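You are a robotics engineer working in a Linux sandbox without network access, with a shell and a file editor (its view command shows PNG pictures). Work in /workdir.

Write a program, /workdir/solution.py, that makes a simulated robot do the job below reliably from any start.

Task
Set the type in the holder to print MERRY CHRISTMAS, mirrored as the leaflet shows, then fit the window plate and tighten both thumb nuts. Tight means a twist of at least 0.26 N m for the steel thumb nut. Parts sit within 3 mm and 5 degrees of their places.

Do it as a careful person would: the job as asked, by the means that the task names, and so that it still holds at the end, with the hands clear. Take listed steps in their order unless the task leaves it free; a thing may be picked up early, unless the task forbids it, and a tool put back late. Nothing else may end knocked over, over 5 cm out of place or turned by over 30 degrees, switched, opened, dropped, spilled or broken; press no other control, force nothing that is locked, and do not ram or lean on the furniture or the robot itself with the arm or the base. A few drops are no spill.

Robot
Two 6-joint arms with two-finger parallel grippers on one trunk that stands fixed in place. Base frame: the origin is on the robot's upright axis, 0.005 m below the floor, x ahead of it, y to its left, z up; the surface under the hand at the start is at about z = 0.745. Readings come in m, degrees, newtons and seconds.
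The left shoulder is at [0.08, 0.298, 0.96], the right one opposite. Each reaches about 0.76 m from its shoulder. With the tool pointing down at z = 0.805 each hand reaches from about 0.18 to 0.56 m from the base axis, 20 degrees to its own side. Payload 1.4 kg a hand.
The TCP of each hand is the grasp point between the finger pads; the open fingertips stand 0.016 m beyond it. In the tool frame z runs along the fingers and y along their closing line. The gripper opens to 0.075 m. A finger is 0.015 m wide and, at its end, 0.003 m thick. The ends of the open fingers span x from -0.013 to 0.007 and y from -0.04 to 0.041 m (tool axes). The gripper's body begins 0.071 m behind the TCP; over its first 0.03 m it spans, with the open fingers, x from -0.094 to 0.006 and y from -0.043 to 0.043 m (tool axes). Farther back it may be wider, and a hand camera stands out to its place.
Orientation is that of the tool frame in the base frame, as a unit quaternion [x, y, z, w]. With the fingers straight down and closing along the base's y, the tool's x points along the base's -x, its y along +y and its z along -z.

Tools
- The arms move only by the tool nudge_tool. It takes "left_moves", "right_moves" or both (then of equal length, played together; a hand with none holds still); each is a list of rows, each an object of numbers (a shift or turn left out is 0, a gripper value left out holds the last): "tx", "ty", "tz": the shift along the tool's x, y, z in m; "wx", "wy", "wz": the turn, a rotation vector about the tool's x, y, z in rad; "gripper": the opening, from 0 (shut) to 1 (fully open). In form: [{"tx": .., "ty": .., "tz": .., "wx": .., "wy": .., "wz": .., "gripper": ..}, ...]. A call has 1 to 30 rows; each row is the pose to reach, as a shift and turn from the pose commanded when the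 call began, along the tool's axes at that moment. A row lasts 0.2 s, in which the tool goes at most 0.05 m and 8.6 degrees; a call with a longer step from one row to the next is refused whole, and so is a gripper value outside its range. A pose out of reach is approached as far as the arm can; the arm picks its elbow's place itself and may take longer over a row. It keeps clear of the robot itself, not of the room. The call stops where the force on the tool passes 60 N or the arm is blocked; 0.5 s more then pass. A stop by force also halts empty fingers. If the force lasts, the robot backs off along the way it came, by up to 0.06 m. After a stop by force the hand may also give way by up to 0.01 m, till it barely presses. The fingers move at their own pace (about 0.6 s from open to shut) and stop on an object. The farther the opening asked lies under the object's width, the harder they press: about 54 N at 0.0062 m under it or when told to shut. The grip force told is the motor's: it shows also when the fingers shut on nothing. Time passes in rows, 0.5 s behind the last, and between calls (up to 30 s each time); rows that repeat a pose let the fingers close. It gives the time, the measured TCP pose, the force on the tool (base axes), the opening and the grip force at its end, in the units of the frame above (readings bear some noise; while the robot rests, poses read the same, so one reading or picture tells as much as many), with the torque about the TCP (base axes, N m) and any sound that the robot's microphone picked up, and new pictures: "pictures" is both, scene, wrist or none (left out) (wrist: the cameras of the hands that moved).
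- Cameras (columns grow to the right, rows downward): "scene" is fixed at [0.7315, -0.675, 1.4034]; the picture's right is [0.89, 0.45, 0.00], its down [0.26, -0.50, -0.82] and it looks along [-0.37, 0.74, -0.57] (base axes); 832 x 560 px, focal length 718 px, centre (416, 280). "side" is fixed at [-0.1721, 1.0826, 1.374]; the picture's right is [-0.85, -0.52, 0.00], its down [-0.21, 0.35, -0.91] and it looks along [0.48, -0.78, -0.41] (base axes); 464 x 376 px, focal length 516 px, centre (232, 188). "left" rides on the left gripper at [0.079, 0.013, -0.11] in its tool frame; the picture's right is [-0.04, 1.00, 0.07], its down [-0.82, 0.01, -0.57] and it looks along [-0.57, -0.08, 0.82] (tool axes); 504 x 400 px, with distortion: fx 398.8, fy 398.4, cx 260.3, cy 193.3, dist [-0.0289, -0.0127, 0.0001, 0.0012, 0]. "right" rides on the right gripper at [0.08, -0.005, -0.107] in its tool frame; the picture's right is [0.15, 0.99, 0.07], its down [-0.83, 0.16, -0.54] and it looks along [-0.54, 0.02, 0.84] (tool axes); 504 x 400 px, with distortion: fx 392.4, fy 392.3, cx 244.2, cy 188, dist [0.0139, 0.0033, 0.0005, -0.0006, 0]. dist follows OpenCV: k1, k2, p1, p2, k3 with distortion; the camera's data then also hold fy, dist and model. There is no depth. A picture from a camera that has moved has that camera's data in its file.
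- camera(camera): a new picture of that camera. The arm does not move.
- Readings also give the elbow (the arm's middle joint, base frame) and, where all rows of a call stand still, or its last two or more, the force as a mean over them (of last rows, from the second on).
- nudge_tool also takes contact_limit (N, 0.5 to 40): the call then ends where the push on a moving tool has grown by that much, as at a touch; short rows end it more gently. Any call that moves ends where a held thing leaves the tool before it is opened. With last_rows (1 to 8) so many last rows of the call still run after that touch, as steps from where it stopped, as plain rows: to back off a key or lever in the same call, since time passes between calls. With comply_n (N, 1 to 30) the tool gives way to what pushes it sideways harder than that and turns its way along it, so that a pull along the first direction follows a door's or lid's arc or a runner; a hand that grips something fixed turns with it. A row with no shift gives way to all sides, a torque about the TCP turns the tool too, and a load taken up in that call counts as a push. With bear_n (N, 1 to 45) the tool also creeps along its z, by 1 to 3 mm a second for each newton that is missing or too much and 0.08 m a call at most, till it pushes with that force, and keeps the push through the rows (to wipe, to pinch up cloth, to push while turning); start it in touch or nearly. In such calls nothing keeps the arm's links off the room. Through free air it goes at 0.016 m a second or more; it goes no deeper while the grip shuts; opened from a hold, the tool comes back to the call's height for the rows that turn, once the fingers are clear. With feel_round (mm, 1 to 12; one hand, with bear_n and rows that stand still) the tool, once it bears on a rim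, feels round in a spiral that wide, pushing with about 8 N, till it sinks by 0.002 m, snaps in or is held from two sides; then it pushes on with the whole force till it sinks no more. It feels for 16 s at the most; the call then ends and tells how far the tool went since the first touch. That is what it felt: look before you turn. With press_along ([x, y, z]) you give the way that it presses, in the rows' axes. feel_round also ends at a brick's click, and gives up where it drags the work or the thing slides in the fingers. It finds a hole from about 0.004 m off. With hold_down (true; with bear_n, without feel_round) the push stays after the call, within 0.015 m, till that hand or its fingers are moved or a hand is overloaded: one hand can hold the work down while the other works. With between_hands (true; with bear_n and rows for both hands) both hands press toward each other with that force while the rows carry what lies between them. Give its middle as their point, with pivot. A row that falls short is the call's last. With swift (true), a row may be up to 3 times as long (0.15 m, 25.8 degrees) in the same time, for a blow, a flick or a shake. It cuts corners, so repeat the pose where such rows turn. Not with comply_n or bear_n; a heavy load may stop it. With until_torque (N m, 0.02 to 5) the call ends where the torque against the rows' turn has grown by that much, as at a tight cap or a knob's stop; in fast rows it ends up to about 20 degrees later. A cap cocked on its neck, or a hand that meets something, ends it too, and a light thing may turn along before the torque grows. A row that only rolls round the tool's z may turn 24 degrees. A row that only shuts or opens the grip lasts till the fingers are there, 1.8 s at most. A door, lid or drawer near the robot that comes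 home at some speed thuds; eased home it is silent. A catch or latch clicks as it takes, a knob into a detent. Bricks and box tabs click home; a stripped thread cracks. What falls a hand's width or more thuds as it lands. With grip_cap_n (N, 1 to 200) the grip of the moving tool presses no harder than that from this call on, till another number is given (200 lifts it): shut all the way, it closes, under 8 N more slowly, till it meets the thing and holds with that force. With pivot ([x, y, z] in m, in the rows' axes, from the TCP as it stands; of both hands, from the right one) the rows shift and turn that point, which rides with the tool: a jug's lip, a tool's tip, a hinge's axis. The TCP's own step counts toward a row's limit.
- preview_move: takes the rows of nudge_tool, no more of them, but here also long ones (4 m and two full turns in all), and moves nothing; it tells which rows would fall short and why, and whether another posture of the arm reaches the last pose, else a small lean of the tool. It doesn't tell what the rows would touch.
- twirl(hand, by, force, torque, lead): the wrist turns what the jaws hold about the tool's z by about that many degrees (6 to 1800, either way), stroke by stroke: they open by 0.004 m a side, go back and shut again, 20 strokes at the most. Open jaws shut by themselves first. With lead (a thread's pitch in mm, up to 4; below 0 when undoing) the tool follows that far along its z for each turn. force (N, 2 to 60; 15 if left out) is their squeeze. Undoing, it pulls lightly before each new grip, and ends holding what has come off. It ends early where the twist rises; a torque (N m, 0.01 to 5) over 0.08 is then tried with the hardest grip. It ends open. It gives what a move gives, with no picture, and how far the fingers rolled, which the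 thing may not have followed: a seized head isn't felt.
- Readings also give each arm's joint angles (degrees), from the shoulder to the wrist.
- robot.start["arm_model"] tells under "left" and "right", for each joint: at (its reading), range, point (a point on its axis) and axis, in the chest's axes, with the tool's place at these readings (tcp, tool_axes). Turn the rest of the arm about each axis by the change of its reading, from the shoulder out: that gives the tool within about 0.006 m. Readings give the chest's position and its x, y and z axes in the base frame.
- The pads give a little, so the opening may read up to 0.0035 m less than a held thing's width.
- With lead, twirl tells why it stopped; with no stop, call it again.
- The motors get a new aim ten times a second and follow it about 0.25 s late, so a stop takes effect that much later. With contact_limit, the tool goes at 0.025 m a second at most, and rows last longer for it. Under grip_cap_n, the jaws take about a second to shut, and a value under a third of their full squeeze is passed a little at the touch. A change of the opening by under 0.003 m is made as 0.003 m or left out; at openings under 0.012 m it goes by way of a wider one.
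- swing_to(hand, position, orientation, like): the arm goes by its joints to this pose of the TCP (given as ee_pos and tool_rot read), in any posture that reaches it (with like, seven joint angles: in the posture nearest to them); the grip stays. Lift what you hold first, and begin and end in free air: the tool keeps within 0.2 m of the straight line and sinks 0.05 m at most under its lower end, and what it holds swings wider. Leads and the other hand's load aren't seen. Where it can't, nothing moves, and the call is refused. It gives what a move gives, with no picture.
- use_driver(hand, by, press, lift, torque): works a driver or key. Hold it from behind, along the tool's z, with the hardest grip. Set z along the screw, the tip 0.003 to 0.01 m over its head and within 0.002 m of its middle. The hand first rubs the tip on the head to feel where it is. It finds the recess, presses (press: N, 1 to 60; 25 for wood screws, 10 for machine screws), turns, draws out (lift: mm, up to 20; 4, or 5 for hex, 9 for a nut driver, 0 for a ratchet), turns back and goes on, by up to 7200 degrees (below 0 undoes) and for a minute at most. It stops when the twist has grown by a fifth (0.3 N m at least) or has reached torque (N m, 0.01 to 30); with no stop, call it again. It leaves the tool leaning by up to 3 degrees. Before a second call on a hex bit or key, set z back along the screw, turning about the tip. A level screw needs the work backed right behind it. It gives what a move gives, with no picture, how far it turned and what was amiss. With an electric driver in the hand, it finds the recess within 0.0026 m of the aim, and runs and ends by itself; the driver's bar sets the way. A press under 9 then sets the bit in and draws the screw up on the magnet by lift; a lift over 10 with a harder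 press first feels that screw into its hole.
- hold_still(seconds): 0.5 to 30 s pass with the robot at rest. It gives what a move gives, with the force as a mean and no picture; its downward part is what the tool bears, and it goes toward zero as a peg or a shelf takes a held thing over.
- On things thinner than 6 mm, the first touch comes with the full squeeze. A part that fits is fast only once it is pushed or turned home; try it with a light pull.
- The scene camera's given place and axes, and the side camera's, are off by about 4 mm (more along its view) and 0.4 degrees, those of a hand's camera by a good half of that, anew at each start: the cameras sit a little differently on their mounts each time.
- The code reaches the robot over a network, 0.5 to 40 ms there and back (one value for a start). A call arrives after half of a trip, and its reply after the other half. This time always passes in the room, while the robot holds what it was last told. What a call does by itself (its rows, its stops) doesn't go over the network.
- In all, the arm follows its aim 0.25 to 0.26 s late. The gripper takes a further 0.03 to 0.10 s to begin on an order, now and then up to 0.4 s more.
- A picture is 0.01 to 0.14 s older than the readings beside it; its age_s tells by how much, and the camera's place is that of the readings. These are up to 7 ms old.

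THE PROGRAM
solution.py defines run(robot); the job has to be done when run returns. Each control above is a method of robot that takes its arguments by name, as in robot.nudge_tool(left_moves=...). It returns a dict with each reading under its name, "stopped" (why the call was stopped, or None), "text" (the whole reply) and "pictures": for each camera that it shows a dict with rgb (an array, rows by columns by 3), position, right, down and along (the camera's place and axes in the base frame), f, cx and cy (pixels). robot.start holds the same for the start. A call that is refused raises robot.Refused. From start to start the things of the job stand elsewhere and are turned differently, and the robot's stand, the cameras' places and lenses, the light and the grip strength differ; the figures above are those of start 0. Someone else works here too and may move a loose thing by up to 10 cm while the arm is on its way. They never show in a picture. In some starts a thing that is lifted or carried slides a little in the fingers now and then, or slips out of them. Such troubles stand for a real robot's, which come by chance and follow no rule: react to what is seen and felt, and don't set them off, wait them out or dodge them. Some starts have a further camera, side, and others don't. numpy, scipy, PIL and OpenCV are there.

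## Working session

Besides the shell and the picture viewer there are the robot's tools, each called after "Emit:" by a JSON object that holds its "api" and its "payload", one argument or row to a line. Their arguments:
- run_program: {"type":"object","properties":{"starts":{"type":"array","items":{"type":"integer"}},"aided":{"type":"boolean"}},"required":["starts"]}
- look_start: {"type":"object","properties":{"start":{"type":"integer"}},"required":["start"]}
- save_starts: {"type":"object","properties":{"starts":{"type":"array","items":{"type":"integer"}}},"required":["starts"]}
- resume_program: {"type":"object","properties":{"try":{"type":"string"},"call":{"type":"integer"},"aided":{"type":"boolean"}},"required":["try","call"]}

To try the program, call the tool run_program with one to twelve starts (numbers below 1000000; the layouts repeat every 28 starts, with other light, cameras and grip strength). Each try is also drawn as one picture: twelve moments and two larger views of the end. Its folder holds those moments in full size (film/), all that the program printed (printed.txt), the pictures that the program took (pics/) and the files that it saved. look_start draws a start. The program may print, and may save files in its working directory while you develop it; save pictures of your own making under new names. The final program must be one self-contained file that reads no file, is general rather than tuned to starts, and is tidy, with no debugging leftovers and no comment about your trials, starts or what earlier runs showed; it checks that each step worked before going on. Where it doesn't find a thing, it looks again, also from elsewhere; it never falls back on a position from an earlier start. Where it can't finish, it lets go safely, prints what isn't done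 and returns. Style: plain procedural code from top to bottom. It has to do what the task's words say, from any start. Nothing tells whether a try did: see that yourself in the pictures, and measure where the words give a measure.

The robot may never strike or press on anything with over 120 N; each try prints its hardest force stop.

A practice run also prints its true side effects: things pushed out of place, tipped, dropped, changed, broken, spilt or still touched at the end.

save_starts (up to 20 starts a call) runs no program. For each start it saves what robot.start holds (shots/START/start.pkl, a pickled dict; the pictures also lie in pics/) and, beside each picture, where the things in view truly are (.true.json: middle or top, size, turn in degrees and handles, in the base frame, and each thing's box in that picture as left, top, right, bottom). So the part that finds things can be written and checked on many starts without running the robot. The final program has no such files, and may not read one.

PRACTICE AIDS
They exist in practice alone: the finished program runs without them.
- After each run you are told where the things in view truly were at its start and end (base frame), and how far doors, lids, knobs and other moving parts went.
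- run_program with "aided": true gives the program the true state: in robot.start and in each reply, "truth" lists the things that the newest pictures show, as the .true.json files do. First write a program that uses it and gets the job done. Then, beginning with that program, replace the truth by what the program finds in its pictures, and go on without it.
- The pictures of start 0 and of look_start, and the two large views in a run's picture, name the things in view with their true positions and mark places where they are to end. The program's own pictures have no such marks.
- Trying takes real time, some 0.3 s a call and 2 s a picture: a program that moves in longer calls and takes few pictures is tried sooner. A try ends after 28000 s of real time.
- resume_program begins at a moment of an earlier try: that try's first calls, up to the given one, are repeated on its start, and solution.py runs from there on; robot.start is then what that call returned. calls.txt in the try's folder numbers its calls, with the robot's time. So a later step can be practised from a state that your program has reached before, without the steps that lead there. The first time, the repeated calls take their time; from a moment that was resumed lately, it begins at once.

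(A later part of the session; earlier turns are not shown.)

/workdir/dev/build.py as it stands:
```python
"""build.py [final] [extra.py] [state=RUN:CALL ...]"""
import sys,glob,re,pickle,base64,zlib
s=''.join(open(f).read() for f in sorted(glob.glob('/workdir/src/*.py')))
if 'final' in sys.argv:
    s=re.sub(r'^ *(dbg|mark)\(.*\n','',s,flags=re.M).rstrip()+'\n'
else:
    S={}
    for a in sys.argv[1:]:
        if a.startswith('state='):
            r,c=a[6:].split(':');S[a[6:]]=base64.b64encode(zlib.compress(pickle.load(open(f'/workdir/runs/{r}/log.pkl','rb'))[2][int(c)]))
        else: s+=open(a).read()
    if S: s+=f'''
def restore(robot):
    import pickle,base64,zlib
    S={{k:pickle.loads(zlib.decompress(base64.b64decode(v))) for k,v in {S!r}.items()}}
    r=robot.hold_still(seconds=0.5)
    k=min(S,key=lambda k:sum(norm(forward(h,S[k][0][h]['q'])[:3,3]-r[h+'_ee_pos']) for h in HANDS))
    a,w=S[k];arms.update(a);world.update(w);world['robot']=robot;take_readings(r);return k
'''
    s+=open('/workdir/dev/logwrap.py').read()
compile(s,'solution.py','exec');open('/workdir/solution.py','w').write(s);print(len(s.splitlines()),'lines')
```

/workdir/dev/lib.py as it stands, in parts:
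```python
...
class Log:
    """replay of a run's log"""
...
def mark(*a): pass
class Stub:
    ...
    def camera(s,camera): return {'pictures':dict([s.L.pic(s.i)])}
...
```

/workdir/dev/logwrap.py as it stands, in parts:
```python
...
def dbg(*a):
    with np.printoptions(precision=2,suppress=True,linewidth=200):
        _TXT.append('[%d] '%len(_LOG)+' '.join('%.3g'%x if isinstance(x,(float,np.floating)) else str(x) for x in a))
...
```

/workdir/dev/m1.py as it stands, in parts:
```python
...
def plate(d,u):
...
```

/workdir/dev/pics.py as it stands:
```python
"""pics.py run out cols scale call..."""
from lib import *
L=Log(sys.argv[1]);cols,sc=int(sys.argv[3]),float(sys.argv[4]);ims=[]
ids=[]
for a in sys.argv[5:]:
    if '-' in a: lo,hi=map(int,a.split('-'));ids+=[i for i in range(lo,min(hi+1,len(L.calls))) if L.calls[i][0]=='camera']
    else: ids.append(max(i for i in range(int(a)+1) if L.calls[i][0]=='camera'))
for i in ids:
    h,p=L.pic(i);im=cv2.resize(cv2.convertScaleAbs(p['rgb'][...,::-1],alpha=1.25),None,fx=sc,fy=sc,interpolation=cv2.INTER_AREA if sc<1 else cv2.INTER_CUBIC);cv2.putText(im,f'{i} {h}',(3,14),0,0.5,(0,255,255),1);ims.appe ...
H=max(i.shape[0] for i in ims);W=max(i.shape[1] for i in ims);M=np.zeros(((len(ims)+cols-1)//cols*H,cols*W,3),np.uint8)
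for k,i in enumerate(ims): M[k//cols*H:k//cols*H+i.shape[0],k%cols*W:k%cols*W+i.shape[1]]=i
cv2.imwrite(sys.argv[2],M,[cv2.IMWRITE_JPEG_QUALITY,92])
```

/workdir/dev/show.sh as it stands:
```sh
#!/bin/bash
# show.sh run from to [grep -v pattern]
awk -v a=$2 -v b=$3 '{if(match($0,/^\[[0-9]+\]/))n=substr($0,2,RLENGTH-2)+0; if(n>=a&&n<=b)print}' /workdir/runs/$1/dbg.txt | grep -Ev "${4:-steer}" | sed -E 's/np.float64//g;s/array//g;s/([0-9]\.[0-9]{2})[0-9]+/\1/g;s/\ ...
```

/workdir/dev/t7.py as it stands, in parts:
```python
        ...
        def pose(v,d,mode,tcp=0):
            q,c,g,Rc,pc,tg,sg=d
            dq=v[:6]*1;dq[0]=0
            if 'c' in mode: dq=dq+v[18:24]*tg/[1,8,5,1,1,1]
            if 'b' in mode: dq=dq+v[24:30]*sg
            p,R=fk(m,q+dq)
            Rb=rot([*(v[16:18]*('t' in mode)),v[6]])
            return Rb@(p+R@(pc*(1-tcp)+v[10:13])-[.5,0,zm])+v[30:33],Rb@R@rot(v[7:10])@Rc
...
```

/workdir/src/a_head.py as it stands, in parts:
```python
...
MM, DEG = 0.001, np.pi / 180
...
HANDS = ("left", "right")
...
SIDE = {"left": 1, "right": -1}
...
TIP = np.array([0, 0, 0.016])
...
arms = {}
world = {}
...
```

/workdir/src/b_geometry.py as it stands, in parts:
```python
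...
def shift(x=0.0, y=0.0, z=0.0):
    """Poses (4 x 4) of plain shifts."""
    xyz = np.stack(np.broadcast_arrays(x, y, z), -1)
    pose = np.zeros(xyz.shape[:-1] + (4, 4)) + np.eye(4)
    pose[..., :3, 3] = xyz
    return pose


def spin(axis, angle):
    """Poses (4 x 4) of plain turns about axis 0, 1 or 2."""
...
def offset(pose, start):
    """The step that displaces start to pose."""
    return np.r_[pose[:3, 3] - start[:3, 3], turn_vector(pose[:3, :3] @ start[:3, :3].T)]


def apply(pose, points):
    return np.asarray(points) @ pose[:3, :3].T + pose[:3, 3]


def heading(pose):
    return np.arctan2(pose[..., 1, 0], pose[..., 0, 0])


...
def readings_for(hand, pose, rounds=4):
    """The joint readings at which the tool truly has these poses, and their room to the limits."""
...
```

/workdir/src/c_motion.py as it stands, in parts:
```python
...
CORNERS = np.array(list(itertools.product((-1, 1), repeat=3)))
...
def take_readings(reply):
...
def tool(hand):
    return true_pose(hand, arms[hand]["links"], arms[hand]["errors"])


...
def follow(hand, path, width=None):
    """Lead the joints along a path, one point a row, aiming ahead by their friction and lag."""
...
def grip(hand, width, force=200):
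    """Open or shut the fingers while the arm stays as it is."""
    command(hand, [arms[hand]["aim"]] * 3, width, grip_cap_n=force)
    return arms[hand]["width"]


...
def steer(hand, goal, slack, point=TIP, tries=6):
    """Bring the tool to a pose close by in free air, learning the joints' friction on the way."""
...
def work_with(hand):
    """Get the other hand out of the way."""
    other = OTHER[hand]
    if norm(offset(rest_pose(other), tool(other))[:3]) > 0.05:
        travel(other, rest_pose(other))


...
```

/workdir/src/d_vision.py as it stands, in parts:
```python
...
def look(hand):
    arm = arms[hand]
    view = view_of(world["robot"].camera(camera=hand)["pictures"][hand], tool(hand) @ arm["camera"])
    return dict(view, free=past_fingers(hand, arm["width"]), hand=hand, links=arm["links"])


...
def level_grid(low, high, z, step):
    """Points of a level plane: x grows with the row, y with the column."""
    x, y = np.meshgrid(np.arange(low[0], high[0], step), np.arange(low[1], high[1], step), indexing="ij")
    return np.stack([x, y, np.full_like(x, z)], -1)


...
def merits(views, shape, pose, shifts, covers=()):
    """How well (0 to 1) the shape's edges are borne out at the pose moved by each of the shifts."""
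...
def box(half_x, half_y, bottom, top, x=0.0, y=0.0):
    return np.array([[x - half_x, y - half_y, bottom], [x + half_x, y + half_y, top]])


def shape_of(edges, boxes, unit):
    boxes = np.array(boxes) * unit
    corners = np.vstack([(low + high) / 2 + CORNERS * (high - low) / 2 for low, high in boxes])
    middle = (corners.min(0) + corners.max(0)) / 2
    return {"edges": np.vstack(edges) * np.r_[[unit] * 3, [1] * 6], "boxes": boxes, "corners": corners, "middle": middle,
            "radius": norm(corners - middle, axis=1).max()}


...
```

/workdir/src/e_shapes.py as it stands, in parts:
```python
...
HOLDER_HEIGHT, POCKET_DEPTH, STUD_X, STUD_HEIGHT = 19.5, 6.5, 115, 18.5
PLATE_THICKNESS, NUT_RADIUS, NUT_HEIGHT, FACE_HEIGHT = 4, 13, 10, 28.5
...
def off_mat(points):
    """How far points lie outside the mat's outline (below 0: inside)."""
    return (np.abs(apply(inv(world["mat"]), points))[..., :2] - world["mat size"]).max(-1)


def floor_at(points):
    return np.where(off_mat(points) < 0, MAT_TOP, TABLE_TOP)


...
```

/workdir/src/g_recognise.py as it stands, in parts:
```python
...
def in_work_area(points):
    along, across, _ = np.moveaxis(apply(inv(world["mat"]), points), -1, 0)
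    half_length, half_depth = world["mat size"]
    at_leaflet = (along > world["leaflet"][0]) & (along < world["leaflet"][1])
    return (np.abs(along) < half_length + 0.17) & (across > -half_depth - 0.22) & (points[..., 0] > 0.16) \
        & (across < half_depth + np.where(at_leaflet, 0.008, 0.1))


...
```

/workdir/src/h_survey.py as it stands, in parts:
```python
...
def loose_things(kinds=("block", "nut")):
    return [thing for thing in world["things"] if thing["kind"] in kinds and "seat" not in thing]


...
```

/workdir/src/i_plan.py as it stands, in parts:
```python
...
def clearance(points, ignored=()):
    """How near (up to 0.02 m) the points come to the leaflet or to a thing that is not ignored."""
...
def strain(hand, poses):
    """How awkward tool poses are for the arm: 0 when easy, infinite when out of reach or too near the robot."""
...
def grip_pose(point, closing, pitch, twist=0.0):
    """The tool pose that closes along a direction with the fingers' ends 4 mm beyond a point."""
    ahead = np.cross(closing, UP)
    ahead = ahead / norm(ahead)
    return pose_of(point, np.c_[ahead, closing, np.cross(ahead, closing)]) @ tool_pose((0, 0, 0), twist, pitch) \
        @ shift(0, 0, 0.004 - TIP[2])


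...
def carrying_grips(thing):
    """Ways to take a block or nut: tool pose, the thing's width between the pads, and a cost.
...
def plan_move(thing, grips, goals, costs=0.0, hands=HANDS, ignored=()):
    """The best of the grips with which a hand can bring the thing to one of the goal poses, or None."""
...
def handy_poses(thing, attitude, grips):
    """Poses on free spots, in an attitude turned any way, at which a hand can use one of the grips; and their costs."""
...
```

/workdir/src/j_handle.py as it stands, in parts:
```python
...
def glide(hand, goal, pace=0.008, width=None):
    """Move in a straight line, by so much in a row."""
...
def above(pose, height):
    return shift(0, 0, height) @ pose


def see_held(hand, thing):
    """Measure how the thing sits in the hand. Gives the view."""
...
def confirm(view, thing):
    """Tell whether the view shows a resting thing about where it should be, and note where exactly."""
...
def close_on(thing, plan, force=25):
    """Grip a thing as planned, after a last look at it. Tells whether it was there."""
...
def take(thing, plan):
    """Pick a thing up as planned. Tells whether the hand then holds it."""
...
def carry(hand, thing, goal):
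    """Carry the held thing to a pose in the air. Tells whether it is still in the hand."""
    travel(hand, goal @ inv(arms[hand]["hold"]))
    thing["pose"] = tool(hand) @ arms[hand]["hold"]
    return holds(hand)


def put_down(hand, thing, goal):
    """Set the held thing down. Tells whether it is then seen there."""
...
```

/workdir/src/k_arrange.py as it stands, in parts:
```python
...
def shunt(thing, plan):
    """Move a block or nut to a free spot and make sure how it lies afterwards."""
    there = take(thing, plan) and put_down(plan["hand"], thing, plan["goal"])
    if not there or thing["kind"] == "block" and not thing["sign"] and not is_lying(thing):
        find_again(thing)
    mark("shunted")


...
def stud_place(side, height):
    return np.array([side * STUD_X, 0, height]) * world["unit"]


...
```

```bash
cd /workdir && cat > dev/e7.py <<'EOF'
U6=np.repeat((MM,DEG),3)
def nut_to_stud(hand):
    holder=world['holder'];unit=world['unit'];side=-SIDE[hand];arm=arms[hand]
    for _ in range(4):
        top=holder['pose']@shift(*stud_place(side,STUD_HEIGHT))
        plans=[]
        for nut in loose_things(['nut']):
            grips=[(grip_pose(nut['pose'][:3,3]+[0,0,0.0062],spin(2,yaw*DEG)[:3,1],0),2*NUT_RADIUS*unit,0) for yaw in range(0,360,15)]
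            plans.append((plan_move(nut,grips,top@spin(2,np.arange(0,360,15)*DEG),hands=[hand],ignored=[holder]),nut))
        plans=[p for p in plans if p[0]]
        if plans: break
        nut=max(loose_things(['nut']),key=lambda n:n['pose'][1,3]*SIDE[hand])
        up=nut["pose"] @ grip_pose((0, 0, 0.006), (0, 1, 0), 0), 2 * NUT_RADIUS * unit, 0
        shunt(nut,plan_move(nut,carrying_grips(nut),*handy_poses(nut,np.eye(4),[(hand,up)])))
    plan,nut=plans[0]
    take(nut,plan)
    seat=inv(holder['pose'])@plan['goal']
    at=lambda z:holder['pose']@seat@shift(0,0,z*MM)
    where=lambda:offset(inv(holder['pose'])@tool(hand)@arm['hold'],seat)/U6
    carry(hand,nut,at(30))
    confirm(see_held(hand,nut),holder)
    glide(hand,at(4)@inv(arm['hold']),0.005)
    confirm(see_held(hand,nut),holder)
    steer(hand,at(2)@inv(arm['hold']),(0.0005,0.001,1*DEG,2*DEG),arm['hold'][:3,3],5)
    dbg('over',where());world['exp']=(hand,nut,seat);mark('over')
    return where,at
def run(robot):
    restore(robot);hand='right';arm=arms[hand];holder=world['holder']
    where,at=nut_to_stud(hand)
    for z in (-1,-3,-6):
        glide(hand,at(z)@inv(arm['hold']),0.002);dbg('lower',z,where())
    confirm(look(hand),holder);dbg('now',where());robot.camera(camera='scene');mark('on')
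    for k in range(2):
        r=take_readings(robot.twirl(hand=hand,by=720,lead=1.0));dbg('twirl',where(),r['clock']);print([l for l in r['text'].split('\n') if not l.startswith(('left_','right_','chest'))])
        look(hand)
EOF
python dev/build.py dev/e7.py state=016_start4:271 state=016_start7:303
```

```text
1787 lines
```

Emit:
{"api": "resume_program", "payload": {
  "try": "016_start4",
  "call": 271,
  "aided": true
}}

```text
start 4: the program ran to its end; ended at 585 s after 27 calls; force stops 0; side effects: ty holder is still touched; ty nut is still touched; picture: runs/017_start4/film.png
truly, at the start (base frame, m): wooden type holder middle [0.514, -0.075, 0.758], turned -108.0 degrees; snowflake type block middle [0.306, -0.024, 0.746], turned 153.0 degrees; letter m type block middle [0.565, -0.352, 0.753], turned 157.0 degrees; letter e type block middle [0.588, 0.253, 0.753], turned 151.0 degrees; letter r type block middle [0.356, 0.118, 0.746], turned 154.0 degrees; letter r type block middle [0.322, -0.193, 0.746], turned 81.0 degrees; letter y type block middle [0.282, -0.231, 0.746], turned -74.0 degrees; snowflake type block middle [0.453, 0.037, 0.753], turned 69.0 degrees; letter c type block middle [0.616, 0.264, 0.753], turned -16.0 degrees; letter h type block middle [0.396, -0.142, 0.753], turned 120.0 degrees; letter r type block middle [0.444, -0.035, 0.753], turned 97.0 degrees; letter i type block middle [0.421, -0.088, 0.753], turned 7.0 degrees; letter s type block middle [0.407, -0.27, 0.753], turned 110.0 degrees; letter t type block middle [0.522, 0.256, 0.753], turned 72.0 degrees; letter m type block middle [0.386, -0.039, 0.746], turned 89.0 degrees; letter a type block middle [0.714, 0.136, 0.753], turned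 -60.0 degrees
truly, at the end (base frame, m): wooden type holder middle [0.329, 0.007, 0.75], turned -96.0 degrees; snowflake type block middle [0.343, -0.501, 0.746], turned 121.0 degrees; letter m type block middle [0.565, -0.352, 0.753], turned 157.0 degrees; letter e type block middle [0.588, 0.253, 0.753], turned 151.0 degrees; letter r type block middle [0.442, -0.36, 0.753], turned 141.0 degrees; letter r type block middle [0.322, -0.193, 0.746], turned 81.0 degrees; letter y type block middle [0.282, -0.231, 0.746], turned -74.0 degrees; snowflake type block middle [0.321, 0.282, 0.746], turned 20.0 degrees; letter c type block middle [0.616, 0.264, 0.753], turned -16.0 degrees; letter h type block middle [0.305, -0.34, 0.746], turned 141.0 degrees; letter r type block middle [0.383, -0.421, 0.746], turned 141.0 degrees; letter i type block middle [0.444, -0.48, 0.746], turned -20.0 degrees; letter s type block middle [0.407, -0.27, 0.753], turned 110.0 degrees; letter t type block middle [0.522, 0.256, 0.753], turned 72.0 degrees; letter m type block middle [0.282, -0.441, 0.746], turned 121.0 degrees; letter a type block middle [0.714, 0.136, 0.753], turned -60.0 degrees
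['clock: 583.2', 'fingers rolled: 111.0', 'strokes: 4', 'stopped: the grip shut on nothing']
['clock: 585.3', 'fingers rolled: 0.0', 'strokes: 0', 'stopped: the jaws are shut, and hold nothing']
real 64 cpu 1
```

```bash
cd /workdir; dev/show.sh 017_start4 0 270 'xx'; cd dev; python pics.py 017_start4 /tmp/m.jpg 3 0.9 8-21 24-27
```

```text
[1] TAKE nut None [504.56 -266.07 754.] right 0.00 to [335.06 -112.76 780.59] lean 8.54e-07
[4] confirm nut 0.70 [-0.28 0.5 0.21 0.07 0.71 0.01]
[6] steer [0.03 0.99 1.23 0.04 0.15 0.17]
[7] gripped 25.2 26.3
[9] held 0.69 [0.15 -1.16 -1.45 -0.3 0.15 0.]
[11] held 0.50 [-1.79 0.2 2.04 0.2 1.86 -0.01]
[11] confirm holder 0.67 [0.65 0.22 -1.32 0.18 0.86 0.09]
[13] held 0.53 [-0.9 0.03 1. 0.16 -0.79 -0.]
[13] confirm holder 0.67 [-2.24 2.15 0.26 0.03 0.02 0.44]
[13] steer [-1.54 0.01 1.2 -0.26 0.85 0.01]
[14] steer [-0.96 -0.01 0.06 -0.31 0.74 0.]
[15] steer [-1. 0.05 0.06 -0.4 0.68 0.07]
[16] steer [-0.75 -0.52 -0.14 -0.58 0.61 0.07]
[17] steer [-0.56 -0.46 -0.18 -0.56 0.58 0.14]
[18] steer [0.29 -0.3 -0.38 -0.55 0.38 0.14]
[18] over [-0.23 -0.35 2.38 0.24 0.62 -0.14]
[18] MARK over
[19] lower -1 [-0.66 0.2 -0.46 -0.16 0.16 -0.14]
[20] lower -3 [-0.63 0.41 -0.48 -0.08 0.12 -0.12]
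[21] lower -6 [-0.66 0.4 -0.54 -0.08 0.12 -0.12]
[22] confirm holder 0.65 [1.13 -1. -0.6 -0.03 0.12 -0.22]
[22] now [-1.36 -0.52 -0.06 0.03 0.17 0.1]
[23] MARK on
[24] STOPPED the grip shut on nothing
[24] SAID twirl {'fingers rolled': 111.0, 'strokes': 4}
[24] twirl [-1.45 -6.34 -20.61 -2.73 0.46 -124.54] 583
[26] STOPPED the jaws are shut, and hold nothing
[26] SAID twirl {'fingers rolled': 0.0, 'strokes': 0}
[26] twirl [-1.45 -6.34 -20.61 -2.73 0.46 -124.54] 585
```

View /tmp/m.jpg

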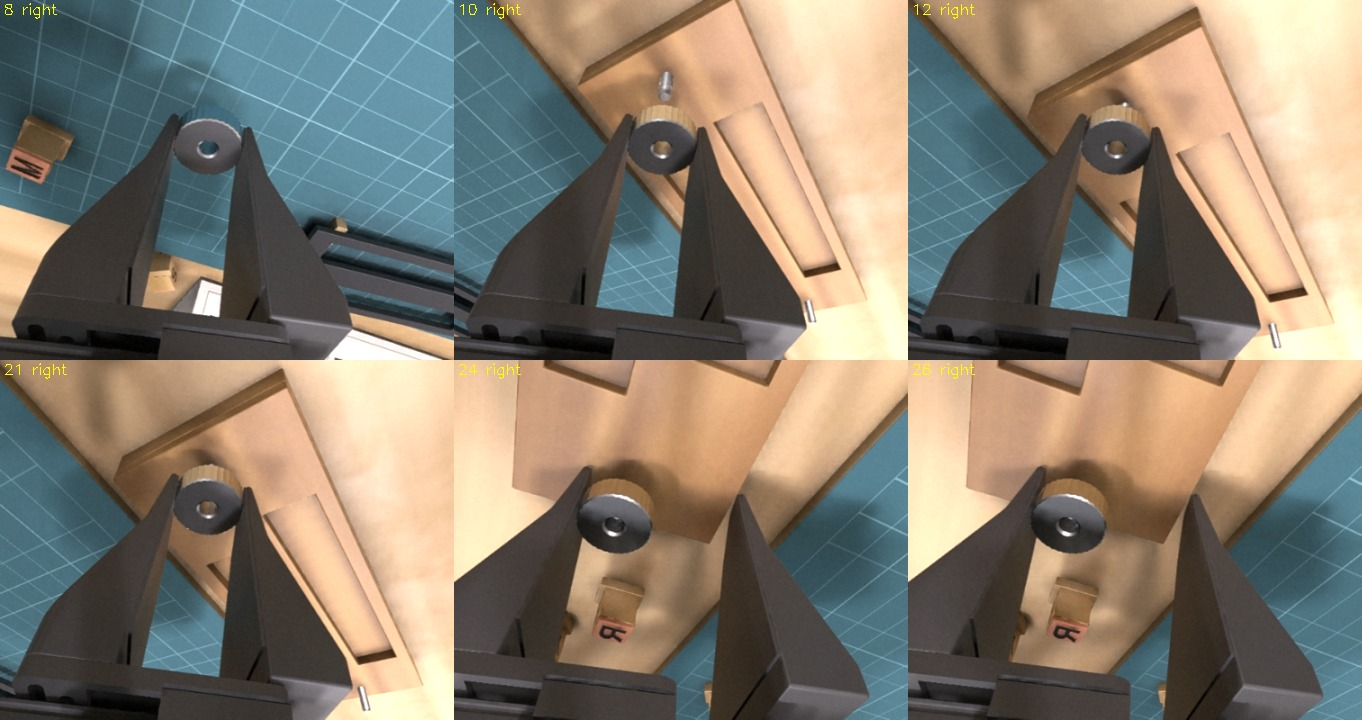

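```bash
cd /workdir && python - <<'EOF'
s=open('dev/e7.py').read()
s=s[:s.index('def run')]+'''
def roll_path(hand,centre,start,end,pace=7*DEG):
    rows=np.arange(int(abs(end-start)/pace)+3)
    progress=np.cumsum(np.minimum(np.minimum(rows+1,rows[::-1]+0.4),3))
    yaws=start+(end-start)*progress/progress[-1]
    return readings_for(hand,centre@spin(2,yaws)@spin(1,np.pi)@shift(*-TIP))[0]
def run(robot):
    restore(robot);hand='right';arm=arms[hand];holder=world['holder']
    where,at=nut_to_stud(hand);nut=world['exp'][1]
    glide(hand,at(-1)@inv(arm['hold']),0.002);dbg('lower',where())
    tipz=apply(inv(arm['hold']),TIP)[2];dbg('tipz',tipz)
    stud=lambda:holder['pose']@shift(*stud_place(-SIDE[hand],STUD_HEIGHT))
    yaw=lambda:heading(inv(stud())@tool(hand)@spin(1,np.pi))
    def say(n):
        t=inv(stud())@tool(hand);dbg(n,apply(t,TIP)/MM,'tilt',t[:2,2]/DEG,'roll',arm['q'][5]/DEG,(arm['aim']-arm['q'])/DEG,arm['torque'],arm['width']/MM)
    z=0
    for k in range(9):
        c=stud()@shift(0,0,z+tipz-0.001)
        follow(hand,roll_path(hand,c,yaw(),yaw()-100*DEG-arm['q'][5]));say('turned')
        grip(hand,arm['width']+0.010)
        follow(hand,roll_path(hand,stud()@shift(0,0,z+tipz),yaw(),yaw()+100*DEG-arm['q'][5]));say('back')
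        v=look(hand);confirm(v,holder)
        nut['pose']=stud();zs=np.arange(-0.02,0.003,0.0002);m=merits([v],nut['shape'],nut['pose'],zs[:,None]*stud()[:3,2]);z=zs[m.argmax()];dbg('nut z',z/MM,m.max())
        nut['pose']=stud()@shift(0,0,z)
        steer(hand,stud()@shift(0,0,z+tipz)@spin(2,yaw())@spin(1,np.pi)@shift(*-TIP),(0.001,0.0015,2*DEG,3*DEG),tries=2)
        grip(hand,0,25);say('shut');mark('stroke')
'''
open('dev/e7.py','w').write(s)
EOF
python dev/build.py dev/e7.py state=016_start4:271 state=016_start7:303
```

```text
1804 lines
```

Emit:
{"api": "resume_program", "payload": {
  "try": "016_start4",
  "call": 271,
  "aided": true
}}

```text
start 4: the program ran to its end; ended at 678 s after 88 calls; force stops 0; side effects: ty nut is still touched; picture: runs/018_start4/film.png
truly, at the start (base frame, m): wooden type holder middle [0.514, -0.075, 0.758], turned -108.0 degrees; snowflake type block middle [0.306, -0.024, 0.746], turned 153.0 degrees; letter m type block middle [0.565, -0.352, 0.753], turned 157.0 degrees; letter e type block middle [0.588, 0.253, 0.753], turned 151.0 degrees; letter r type block middle [0.356, 0.118, 0.746], turned 154.0 degrees; letter r type block middle [0.322, -0.193, 0.746], turned 81.0 degrees; letter y type block middle [0.282, -0.231, 0.746], turned -74.0 degrees; snowflake type block middle [0.453, 0.037, 0.753], turned 69.0 degrees; letter c type block middle [0.616, 0.264, 0.753], turned -16.0 degrees; letter h type block middle [0.396, -0.142, 0.753], turned 120.0 degrees; letter r type block middle [0.444, -0.035, 0.753], turned 97.0 degrees; letter i type block middle [0.421, -0.088, 0.753], turned 7.0 degrees; letter s type block middle [0.407, -0.27, 0.753], turned 110.0 degrees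; letter t type block middle [0.522, 0.256, 0.753], turned 72.0 degrees; letter m type block middle [0.386, -0.039, 0.746], turned 89.0 degrees; letter a type block middle [0.714, 0.136, 0.753], turned -60.0 degrees
truly, at the end (base frame, m): wooden type holder middle [0.369, -0.017, 0.75], turned -107.0 degrees; snowflake type block middle [0.343, -0.501, 0.746], turned 121.0 degrees; letter m type block middle [0.565, -0.352, 0.753], turned 157.0 degrees; letter e type block middle [0.588, 0.253, 0.753], turned 151.0 degrees; letter r type block middle [0.442, -0.36, 0.753], turned 141.0 degrees; letter r type block middle [0.322, -0.193, 0.746], turned 81.0 degrees; letter y type block middle [0.282, -0.231, 0.746], turned -74.0 degrees; snowflake type block middle [0.321, 0.282, 0.746], turned 20.0 degrees; letter c type block middle [0.616, 0.264, 0.753], turned -16.0 degrees; letter h type block middle [0.305, -0.34, 0.746], turned 141.0 degrees; letter r type block middle [0.383, -0.421, 0.746], turned 141.0 degrees; letter i type block middle [0.444, -0.48, 0.746], turned -20.0 degrees; letter s type block middle [0.407, -0.27, 0.753], turned 110.0 degrees; letter t type block middle [0.522, 0.256, 0.753], turned 72.0 degrees; letter m type block middle [0.282, -0.441, 0.746], turned 121.0 degrees; letter a type block middle [0.714, 0.136, 0.753], turned -60.0 degrees
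real 139 cpu 2
```

```bash
cd /workdir; dev/show.sh 018_start4 18 270 'MARK'
```

```text
[20] back [-0.5 1.75 3.52] tilt [-0.18 0.38] roll 86 [-0.06 -0.08 -0.29 0.29 0.23 -0.92] [0.03 -0.02 0.1] 35.4
[21] confirm holder 0.57 [1.04 -2.06 -0.74 -0.27 -0.59 -0.41]
[21] nut z -1.6 0.41
[21] steer [-1.81 -1.87 -3.03 -0.35 -0.18 0.]
[22] steer [-0.12 -0.05 -0.28 0.15 -0.64 0.09]
[23] shut [-0.31 0.28 1.23] tilt [0.24 -0.55] roll 85.8 [0.07 -0.33 -0.09 0.04 -0.01 -0.14] [0.04 -0.09 0.] 25.2
[25] turned [-0.52 -0.79 0.06] tilt [0.06 -0.] roll -86.1 [-0.03 -0.2 -0.29 -0.01 0. 0.93] [0.01 0.03 -0.07] 25.2
[28] back [-0.04 1.18 2.06] tilt [0.08 0.17] roll 85.9 [-0.09 -0.2 -0.03 -0.19 0.13 -0.78] [0.03 -0.03 0.08] 35.4
[29] confirm holder 0.49 [2.45 -0.15 0.35 0.05 -0.36 -0.8]
[29] nut z -5.8 0.36
[29] steer [-0.36 0.44 -5.22 0.17 -0.21 0.]
[30] steer [-0.2 -0.33 0.67 0.16 -0.4 0.23]
[31] shut [-0.27 -0.19 -3.91] tilt [0.3 -0.38] roll 85.5 [-0.08 -0.49 -0.09 0.05 0.07 0.08] [-0.06 0. -0.03] 25.2
[33] turned [0.08 -2.48 -4.96] tilt [0.2 -0.29] roll -85.9 [-0.09 -0.33 -0.39 -0.08 -0.01 0.91] [-0.03 0.09 -0.08] 25.2
[36] back [-0.76 1.23 -2.56] tilt [-0.28 0.17] roll 86 [-0.04 -0.13 -0.26 0.28 -0.07 -0.83] [-0.03 0. 0.07] 35
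[37] confirm holder 0.56 [1.7 -3.92 -0.81 -0.15 0.49 -0.73]
[37] nut z -3.2 0.41
[37] steer [-0.98 -3.93 1.66 -0.38 0.72 -0.]
[38] steer [0.33 -0.99 1.13 0.59 0.66 -0.25]
[39] shut [-1.02 -0.54 -1.77] tilt [0.39 0.84] roll 86.1 [-0.17 -0.38 -0.12 0.17 -0.03 -0.07] [-0.01 -0.01 0.05] 25.2
[41] turned [-0.47 -1.14 -2.49] tilt [0.07 -0.1] roll -85.3 [-0.03 -0.39 -0.3 0.14 -0.07 0.88] [-0.07 0.06 -0.06] 25.2
[44] back [0.02 1.58 0.59] tilt [-0.11 0.18] roll 86 [0.03 -0.1 -0.17 0.04 0.11 -0.86] [0.01 -0.01 0.07] 35
[45] confirm holder 0.55 [2.16 -3.34 -0.12 -0. 0.03 -1.25]
[45] nut z -3.6 0.45
[45] steer [-1.79 -2.24 -1.73 -0.06 0.24 -0.]
[46] steer [-0.52 -1.14 -1.13 0.34 0.08 0.17]
[47] steer [0.23 -0.5 -0.41 0.5 -0.11 0.18]
[48] shut [-0.67 -0.19 -0.66] tilt [0.45 0.07] roll 85.6 [0.09 -0.25 -0.11 0.11 -0.18 0.01] [0.09 -0.03 -0.01] 25.2
[50] turned [-2.07 -0.89 -1.95] tilt [-0.08 0.11] roll -85.5 [-0.22 -0.24 -0.18 0.19 -0.07 0.87] [-0.03 0.05 -0.08] 25.2
[53] back [-0.49 0.84 0.24] tilt [-0.14 0.2] roll 86.1 [-0.12 -0.01 -0.22 0.09 0.01 -0.72] [0. -0.04 0.07] 35
[54] confirm holder 0.55 [1.75 -2.03 0.07 0.01 0.03 -0.92]
[54] nut z -4 0.38
[54] steer [-0.97 -1.74 -1.61 -0.07 0.26 -0.]
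[55] steer [0.03 -0.4 0.11 0.28 0.04 0.08]
[56] shut [-0.36 -0.13 -1.54] tilt [0.26 0.12] roll 85.9 [0.03 -0.31 -0.12 0.14 -0.13 0.01] [0.08 -0.1 0.] 25.2
[58] turned [-0.75 -1.71 -2.83] tilt [-0. -0.12] roll -85.6 [-0.1 -0.23 -0.38 0.16 -0.17 0.93] [0.04 0. -0.03] 25.2
[61] back [-0.48 0.97 -0.24] tilt [-0.27 0.08] roll 85.9 [-0.01 0.02 -0.25 0.15 -0.17 -0.81] [0.01 0.06 0.1] 35.4
[62] confirm holder 0.54 [-0.66 -1.97 -0.08 -0.07 0.02 0.1]
[62] nut z -4.8 0.44
[62] steer [-1.55 -2.2 -1.95 -0.3 0.18 0.]
[63] steer [-0.27 -0.23 -0.38 0.22 -0.11 0.18]
[64] shut [-0.46 0.3 -1.86] tilt [0.21 -0.02] roll 85.7 [0.04 -0.24 -0.07 0.15 -0.08 -0.03] [-0.01 -0.02 0.] 25.2
[66] turned [-1.4 -1.03 -2.83] tilt [-0.09 0.07] roll -85.9 [-0.14 -0.08 -0.33 0.18 -0.03 1.08] [0.01 0.09 -0.04] 25.2
[69] back [0.1 1.4 -0.42] tilt [-0.14 0.21] roll 86 [0.01 0.13 -0.26 0.03 0.09 -0.93] [0.01 -0.02 0.07] 35.4
[70] confirm holder 0.55 [-0.27 -1.42 0.16 0.08 -0.14 -0.01]
[70] nut z -5 0.42
[70] steer [-1.65 -0.95 -2.11 0.01 0.1 -0.]
[71] steer [0.04 0.37 -0.52 0.34 -0.33 0.08]
[72] shut [0.17 0.21 -1.92] tilt [0.38 -0.19] roll 85.8 [0.12 -0.24 -0.07 -0.01 0.04 -0.06] [0.04 -0.07 -0.03] 25.2
[74] turned [-1.03 -0.58 -3.11] tilt [0.06 -0.07] roll -85.6 [-0.05 -0.26 -0.04 -0.14 0. 0.86] [0.01 0.1 -0.1] 25.2
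[77] back [-0.03 0.93 -1.39] tilt [-0.08 0.23] roll 85.7 [-0.09 0. -0.27 0.13 0.14 -0.66] [0.02 -0.01 0.08] 35.4
[78] confirm holder 0.53 [-0.05 -2.26 -0.11 0.02 0.1 -0.1]
[78] nut z -6.6 0.43
[78] steer [-1.11 -1.98 -2.74 0.01 0.35 -0.]
[79] steer [0.29 -0.31 -0.01 0.55 0.03 0.13]
[80] shut [-0.58 -0.38 -4.01] tilt [0.48 0.25] roll 85.4 [-0.1 -0.29 -0.09 0.11 -0.05 0.08] [0.02 -0.02 -0.01] 25.2
[82] turned [-0.09 -1.88 -5.3] tilt [0.13 -0.07] roll -85.3 [-0.1 -0.1 -0.47 0.09 -0.04 1.01] [-0.02 0.01 -0.09] 25.2
[85] back [-0.55 0.9 -2.8] tilt [-0.18 0.15] roll 85.9 [-0.08 0.04 -0.25 0.1 -0.06 -0.95] [0.03 -0.01 0.09] 35.4
[86] confirm holder 0.54 [-1.1 -2.96 -0.03 -0.06 0.07 0.03]
[86] nut z -6 0.50
[86] steer [-2.03 -3.22 -0.52 -0.19 0.27 -0.]
[87] steer [-0.29 -0.05 -0.91 0.6 -0.02 0.17]
[88] shut [-0.36 0.41 -2.54] tilt [0.53 0.19] roll 85.7 [0.03 -0.36 -0.08 0.17 0.04 -0.06] [0.02 -0.03 0.] 25.2
```

```bash
cd /workdir/dev && python pics.py 018_start4 /tmp/m.jpg 3 0.9 9-21 45 70 86
```

```text
(no output)
```

View /tmp/m.jpg

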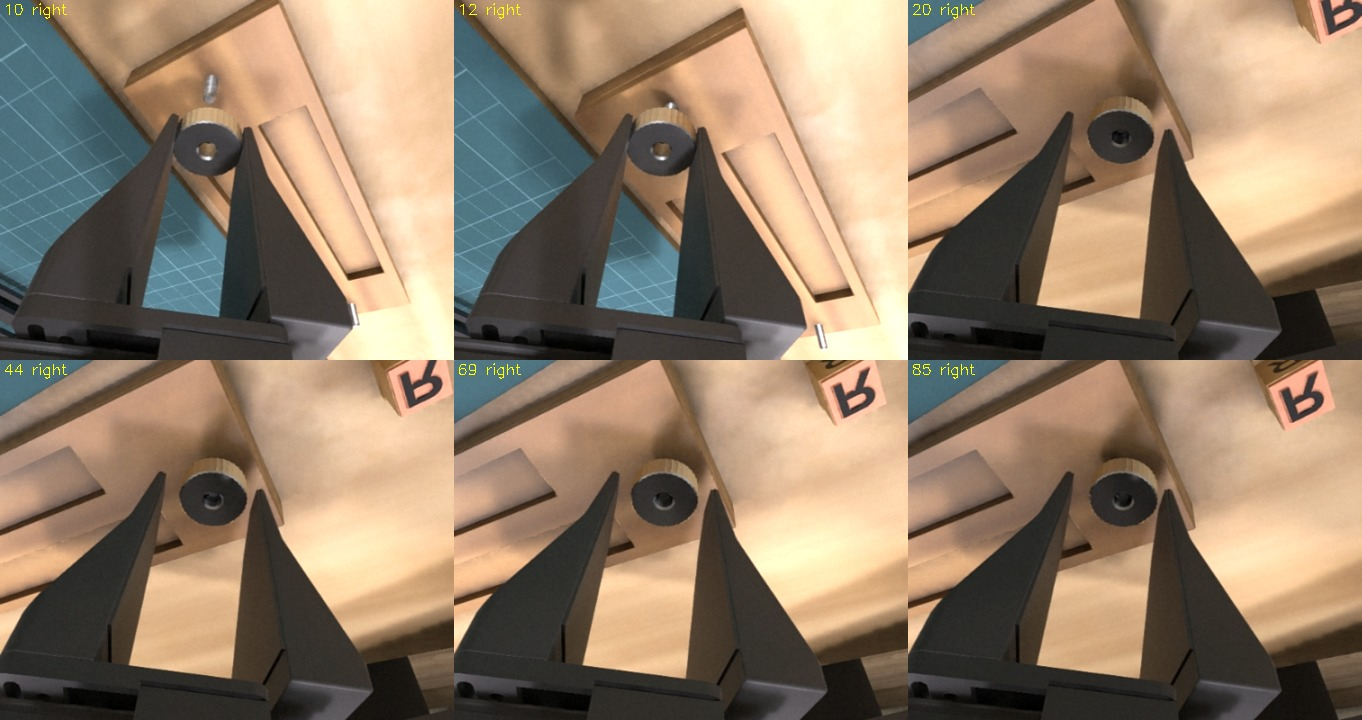

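```bash
cd /workdir
cat > src/m_plate.py <<'EOF'
# ---------------------------------------------------------------- fitting the plate

def edge_grip(plate, x, y, closing, pitch, width):
    """A grip on two upright edges of the plate, with the fingers' ends down to its lower face."""
    unit, height = world["unit"], 0.004 * np.cos(pitch) + 0.006 * abs(np.sin(pitch))
    return plate["pose"] @ grip_pose((x * unit, y * unit, height - 0.0005), closing, pitch), width * unit, abs(pitch)


def tab_grips(plate):
    """Grips across a tab, with the camera beyond its end."""
    return [edge_grip(plate, end * STUD_X, 0, (0, -end, 0), pitch * DEG, 34) for pitch in (10, 0, 20, 30) for end in (1, -1)]


def window_grips(plate):
    """Grips with a finger in a window: on the middle bar, or on a corner."""
    grips = [edge_grip(plate, 0, 0, (0, side, 0), pitch * DEG, 20.6) for side in (1, -1) for pitch in range(-30, 41, 10)]
    for (y, window), end, side, pitch in itertools.product(((-24.4, 81.5), (24.4, 64)), (1, -1), (1, -1), range(16, 57, 4)):
        grips.append(edge_grip(plate, end * (window + 97.5) / 2, y, (side, 0, 0), pitch * DEG, 97.5 - window))
    return grips


def plate_room(plate, pose):
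    """The clearance of the plate, and of fingers at its tabs, at a pose."""
    points = apply(pose, level_grid((-150, -50), (151, 51), 2, 20.0).reshape(-1, 3) * world["unit"])
    return clearance(points, [plate]) if in_work_area(points).all() and points[:, 0].min() > 0.2 else -1


def plate_stages(plate):
    """Free, level places for the plate, and their costs: low where a hand can take it by a tab to the holder."""
    spots = level_grid((0.3, -0.45), (0.61, 0.451), 0, 0.03).reshape(-1, 3)
    spots[:, 2] = floor_at(spots)
    poses = (shift(*spots.T)[:, None] @ spin(2, heading(world["mat"]) + np.arange(0, 360, 15) * DEG)).reshape(-1, 4, 4)
    core, rim = (off_mat((CORNERS * size * world["unit"]) @ np.swapaxes(poses[:, :3, :3], 1, 2) + poses[:, None, :3, 3])
                 for size in ((60, 25, 0), (140, 50, 0)))
    poses = poses[(core.max(1) < 0) | (rim.min(1) > 0) & (core.min(1) > 0.025)]
    costs, seat = np.full(len(poses), np.inf), world["holder"]["pose"]
    for hand in HANDS:
        for extra, grips in ((0, tab_grips(plate)[:2]), (5, window_grips(plate)[3:12:8])):
            for own in (inv(plate["pose"]) @ pose for pose, _, _ in grips):
                if extra or np.isfinite(strain(hand, seat @ own)):
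                    costs = np.minimum(costs, extra + 3 * strain(hand, poses @ own))
    good = [k for k in np.flatnonzero(np.isfinite(costs)) if plate_room(plate, poses[k]) > 0.008]
    return poses[good], costs[good]


EOF
cat > dev/h2.py <<'EOF'
from lib import *
for run,c in (('016_start4',271),('016_start7',303),('016_start21',267)):
    L=Log(run);L.restore(c);plate=world['plate']
    world['things']=[t for t in world['things'] if t['kind']!='block']+[dict(plate,kind='battens')]
    t0=time.time();g,cs=plate_stages(plate);t1=time.time()
    p=plan_move(plate,window_grips(plate),g,cs,ignored=world['things'][-1:])
    print(run,plate['pose'][:3,3],heading(plate['pose'])/DEG,len(g),t1-t0,time.time()-t1,p and (p['hand'],p['cost'],p['goal'][:3,3],heading(p['goal'])/DEG,p['width'],np.arccos(-(plate["pose"] @ inv(p["hold"]))[2, 2]) / DEG))
EOF
cd dev; python h2.py
```

```text
016_start4 [ 0.65 -0.09  0.76] -98.25412468476156 312 0.7174656391143799 0.035416364669799805 ('right', np.float64(0.7379812753538609), array([0.54, 0.06, 0.75]), np.float64(-118.78160095214841), np.float64(0.01618151475083754), np.float64(24.386932236232578))
016_start7 [ 0.63 -0.1   0.76] 102.32007234315921 663 0.6501705646514893 0.07301115989685059 ('right', np.float64(0.8568750172411885), array([ 0.51, -0.36,  0.75]), np.float64(148.585578918457), np.float64(0.03216763594653667), np.float64(28.15275444126217))
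016_start21 [0.68 0.02 0.76] -87.68310098690664 393 0.6243607997894287 0.018902063369750977 ('left', np.float64(0.8095050733150405), array([ 0.57, -0.  ,  0.75]), np.float64(-122.0853681564331), np.float64(0.015764391566588636), np.float64(35.38903518617464))
```

```bash
cd /workdir && cat > dev/e8.py <<'EOF'
U6=np.repeat((MM,DEG),3)
def run(robot):
    restore(robot);holder,plate=world['holder'],world['plate']
    battens={'kind':'battens','sign':None,'pose':plate['pose'],'shape':shape_of([np.zeros((0,9))],[box(90,50,-10,0)],world['unit'])}
    world['things'].append(battens)
    def lift(plan):
        hand=plan['hand'];arm=arms[hand];work_with(hand)
        close_on(plate,plan,200)
        goal=above(tool(hand),0.045);glide(hand,goal,0.008)
        dbg('lifted',(arm['aim']-arm['q'])/DEG,offset(tool(hand),goal)/U6,arm['torque'],arm['width']/MM)
        see_held(hand,plate);robot.camera(camera='scene');return hand
    plan=plan_move(plate,window_grips(plate),*plate_stages(plate),ignored=[battens])
    hand=lift(plan)
    put_down(hand,plate,plan['goal']);mark('staged')
    plan=plan_move(plate,tab_grips(plate),holder['pose'][None],ignored=[holder])
    hand=lift(plan);arm=arms[hand]
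    carry(hand,plate,above(holder['pose'],0.04))
    confirm(see_held(hand,plate),holder);dbg('where',offset(inv(holder['pose'])@plate['pose'],np.eye(4))/U6);robot.camera(camera='scene');mark('over')
EOF
python dev/build.py dev/e8.py state=016_start4:271 state=016_start7:303
```

```text
1815 lines
```

Emit:
{"api": "resume_program", "payload": {
  "try": "016_start4",
  "call": 271,
  "aided": true
}}

```text
start 4: the program ran to its end; ended at 526 s after 28 calls; force stops 0; side effects: ty plate is still touched; picture: runs/019_start4/film.png
truly, at the start (base frame, m): wooden type holder middle [0.514, -0.075, 0.758], turned -108.0 degrees; snowflake type block middle [0.306, -0.024, 0.746], turned 153.0 degrees; letter m type block middle [0.565, -0.352, 0.753], turned 157.0 degrees; letter e type block middle [0.588, 0.253, 0.753], turned 151.0 degrees; letter r type block middle [0.356, 0.118, 0.746], turned 154.0 degrees; letter r type block middle [0.322, -0.193, 0.746], turned 81.0 degrees; letter y type block middle [0.282, -0.231, 0.746], turned -74.0 degrees; snowflake type block middle [0.453, 0.037, 0.753], turned 69.0 degrees; letter c type block middle [0.616, 0.264, 0.753], turned -16.0 degrees; letter h type block middle [0.396, -0.142, 0.753], turned 120.0 degrees; letter r type block middle [0.444, -0.035, 0.753], turned 97.0 degrees; letter i type block middle [0.421, -0.088, 0.753], turned 7.0 degrees; letter s type block middle [0.407, -0.27, 0.753], turned 110.0 degrees; letter t type block middle [0.522, 0.256, 0.753], turned 72.0 degrees; letter m type block middle [0.386, -0.039, 0.746], turned 89.0 degrees; letter a type block middle [0.714, 0.136, 0.753], turned -60.0 degrees
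truly, at the end (base frame, m): wooden type holder middle [0.363, 0.002, 0.75], turned -103.0 degrees; snowflake type block middle [0.343, -0.501, 0.746], turned 121.0 degrees; letter m type block middle [0.565, -0.352, 0.753], turned 157.0 degrees; letter e type block middle [0.588, 0.253, 0.753], turned 151.0 degrees; letter r type block middle [0.442, -0.36, 0.753], turned 141.0 degrees; letter r type block middle [0.322, -0.193, 0.746], turned 81.0 degrees; letter y type block middle [0.282, -0.231, 0.746], turned -74.0 degrees; snowflake type block middle [0.321, 0.282, 0.746], turned 20.0 degrees; letter c type block middle [0.616, 0.264, 0.753], turned -16.0 degrees; letter h type block middle [0.305, -0.34, 0.746], turned 141.0 degrees; letter r type block middle [0.383, -0.421, 0.746], turned 141.0 degrees; letter i type block middle [0.444, -0.48, 0.746], turned -20.0 degrees; letter s type block middle [0.407, -0.27, 0.753], turned 110.0 degrees; letter t type block middle [0.522, 0.256, 0.753], turned 72.0 degrees; letter m type block middle [0.282, -0.441, 0.746], turned 121.0 degrees; letter a type block middle [0.714, 0.136, 0.753], turned -60.0 degrees
real 36 cpu 2
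```

```bash
cd /workdir; dev/show.sh 019_start4 0 270 'xx'; cd dev; python pics.py 019_start4 /tmp/m.jpg 3 0.6 0-100
```

```text
[4] confirm plate 0.65 [-0.17 2.68 0.02 0.22 -0.04 0.69]
[6] steer [-0.79 1.38 -2.95 -0.07 0.43 0.15]
[7] steer [-0.79 1.05 -2.76 -0.17 0.42 0.11]
[8] steer [-1.48 0.25 -2.94 -0.38 0.56 0.04]
[9] gripped 15 16.2
[10] lifted [-0.11 -1.12 -0.01 -1.37 0.22 -0.06] [-6.4 -1.81 -7.43 -0.51 1.8 -0.04] [-0.08 0.07 0.] 15
[11] held 0.68 [-0.34 0.41 -1.03 -0.13 0.4 -0.32]
[17] confirm plate 0.71 [-1.7 -0.62 -0.63 -0.26 -0.52 0.49]
[17] MARK staged
[19] confirm plate 0.64 [-0.27 -0.16 0.16 -0.06 1.03 -0.35]
[21] steer [0.48 -0.8 -0.88 -0.19 0.21 0.01]
[22] gripped 34 34.4
[23] lifted [0.06 -1.31 -0.03 -1.23 0.07 -0.05] [-6.03 -3.61 -7.27 -1.03 1.68 -0.] [-0.12 0.11 0.02] 34
[24] held 0.48 [-1.35 1.17 -0.41 0.18 -0.23 -0.25]
[27] held 0.50 [-1.71 0.28 1.74 0.2 -0.31 0.07]
[27] confirm holder 0.49 [-0. 1.19 -0.66 0.31 0.47 0.03]
[27] where [4.97 -4.92 29.75 -0.01 -1.28 0.03]
[28] MARK over
```

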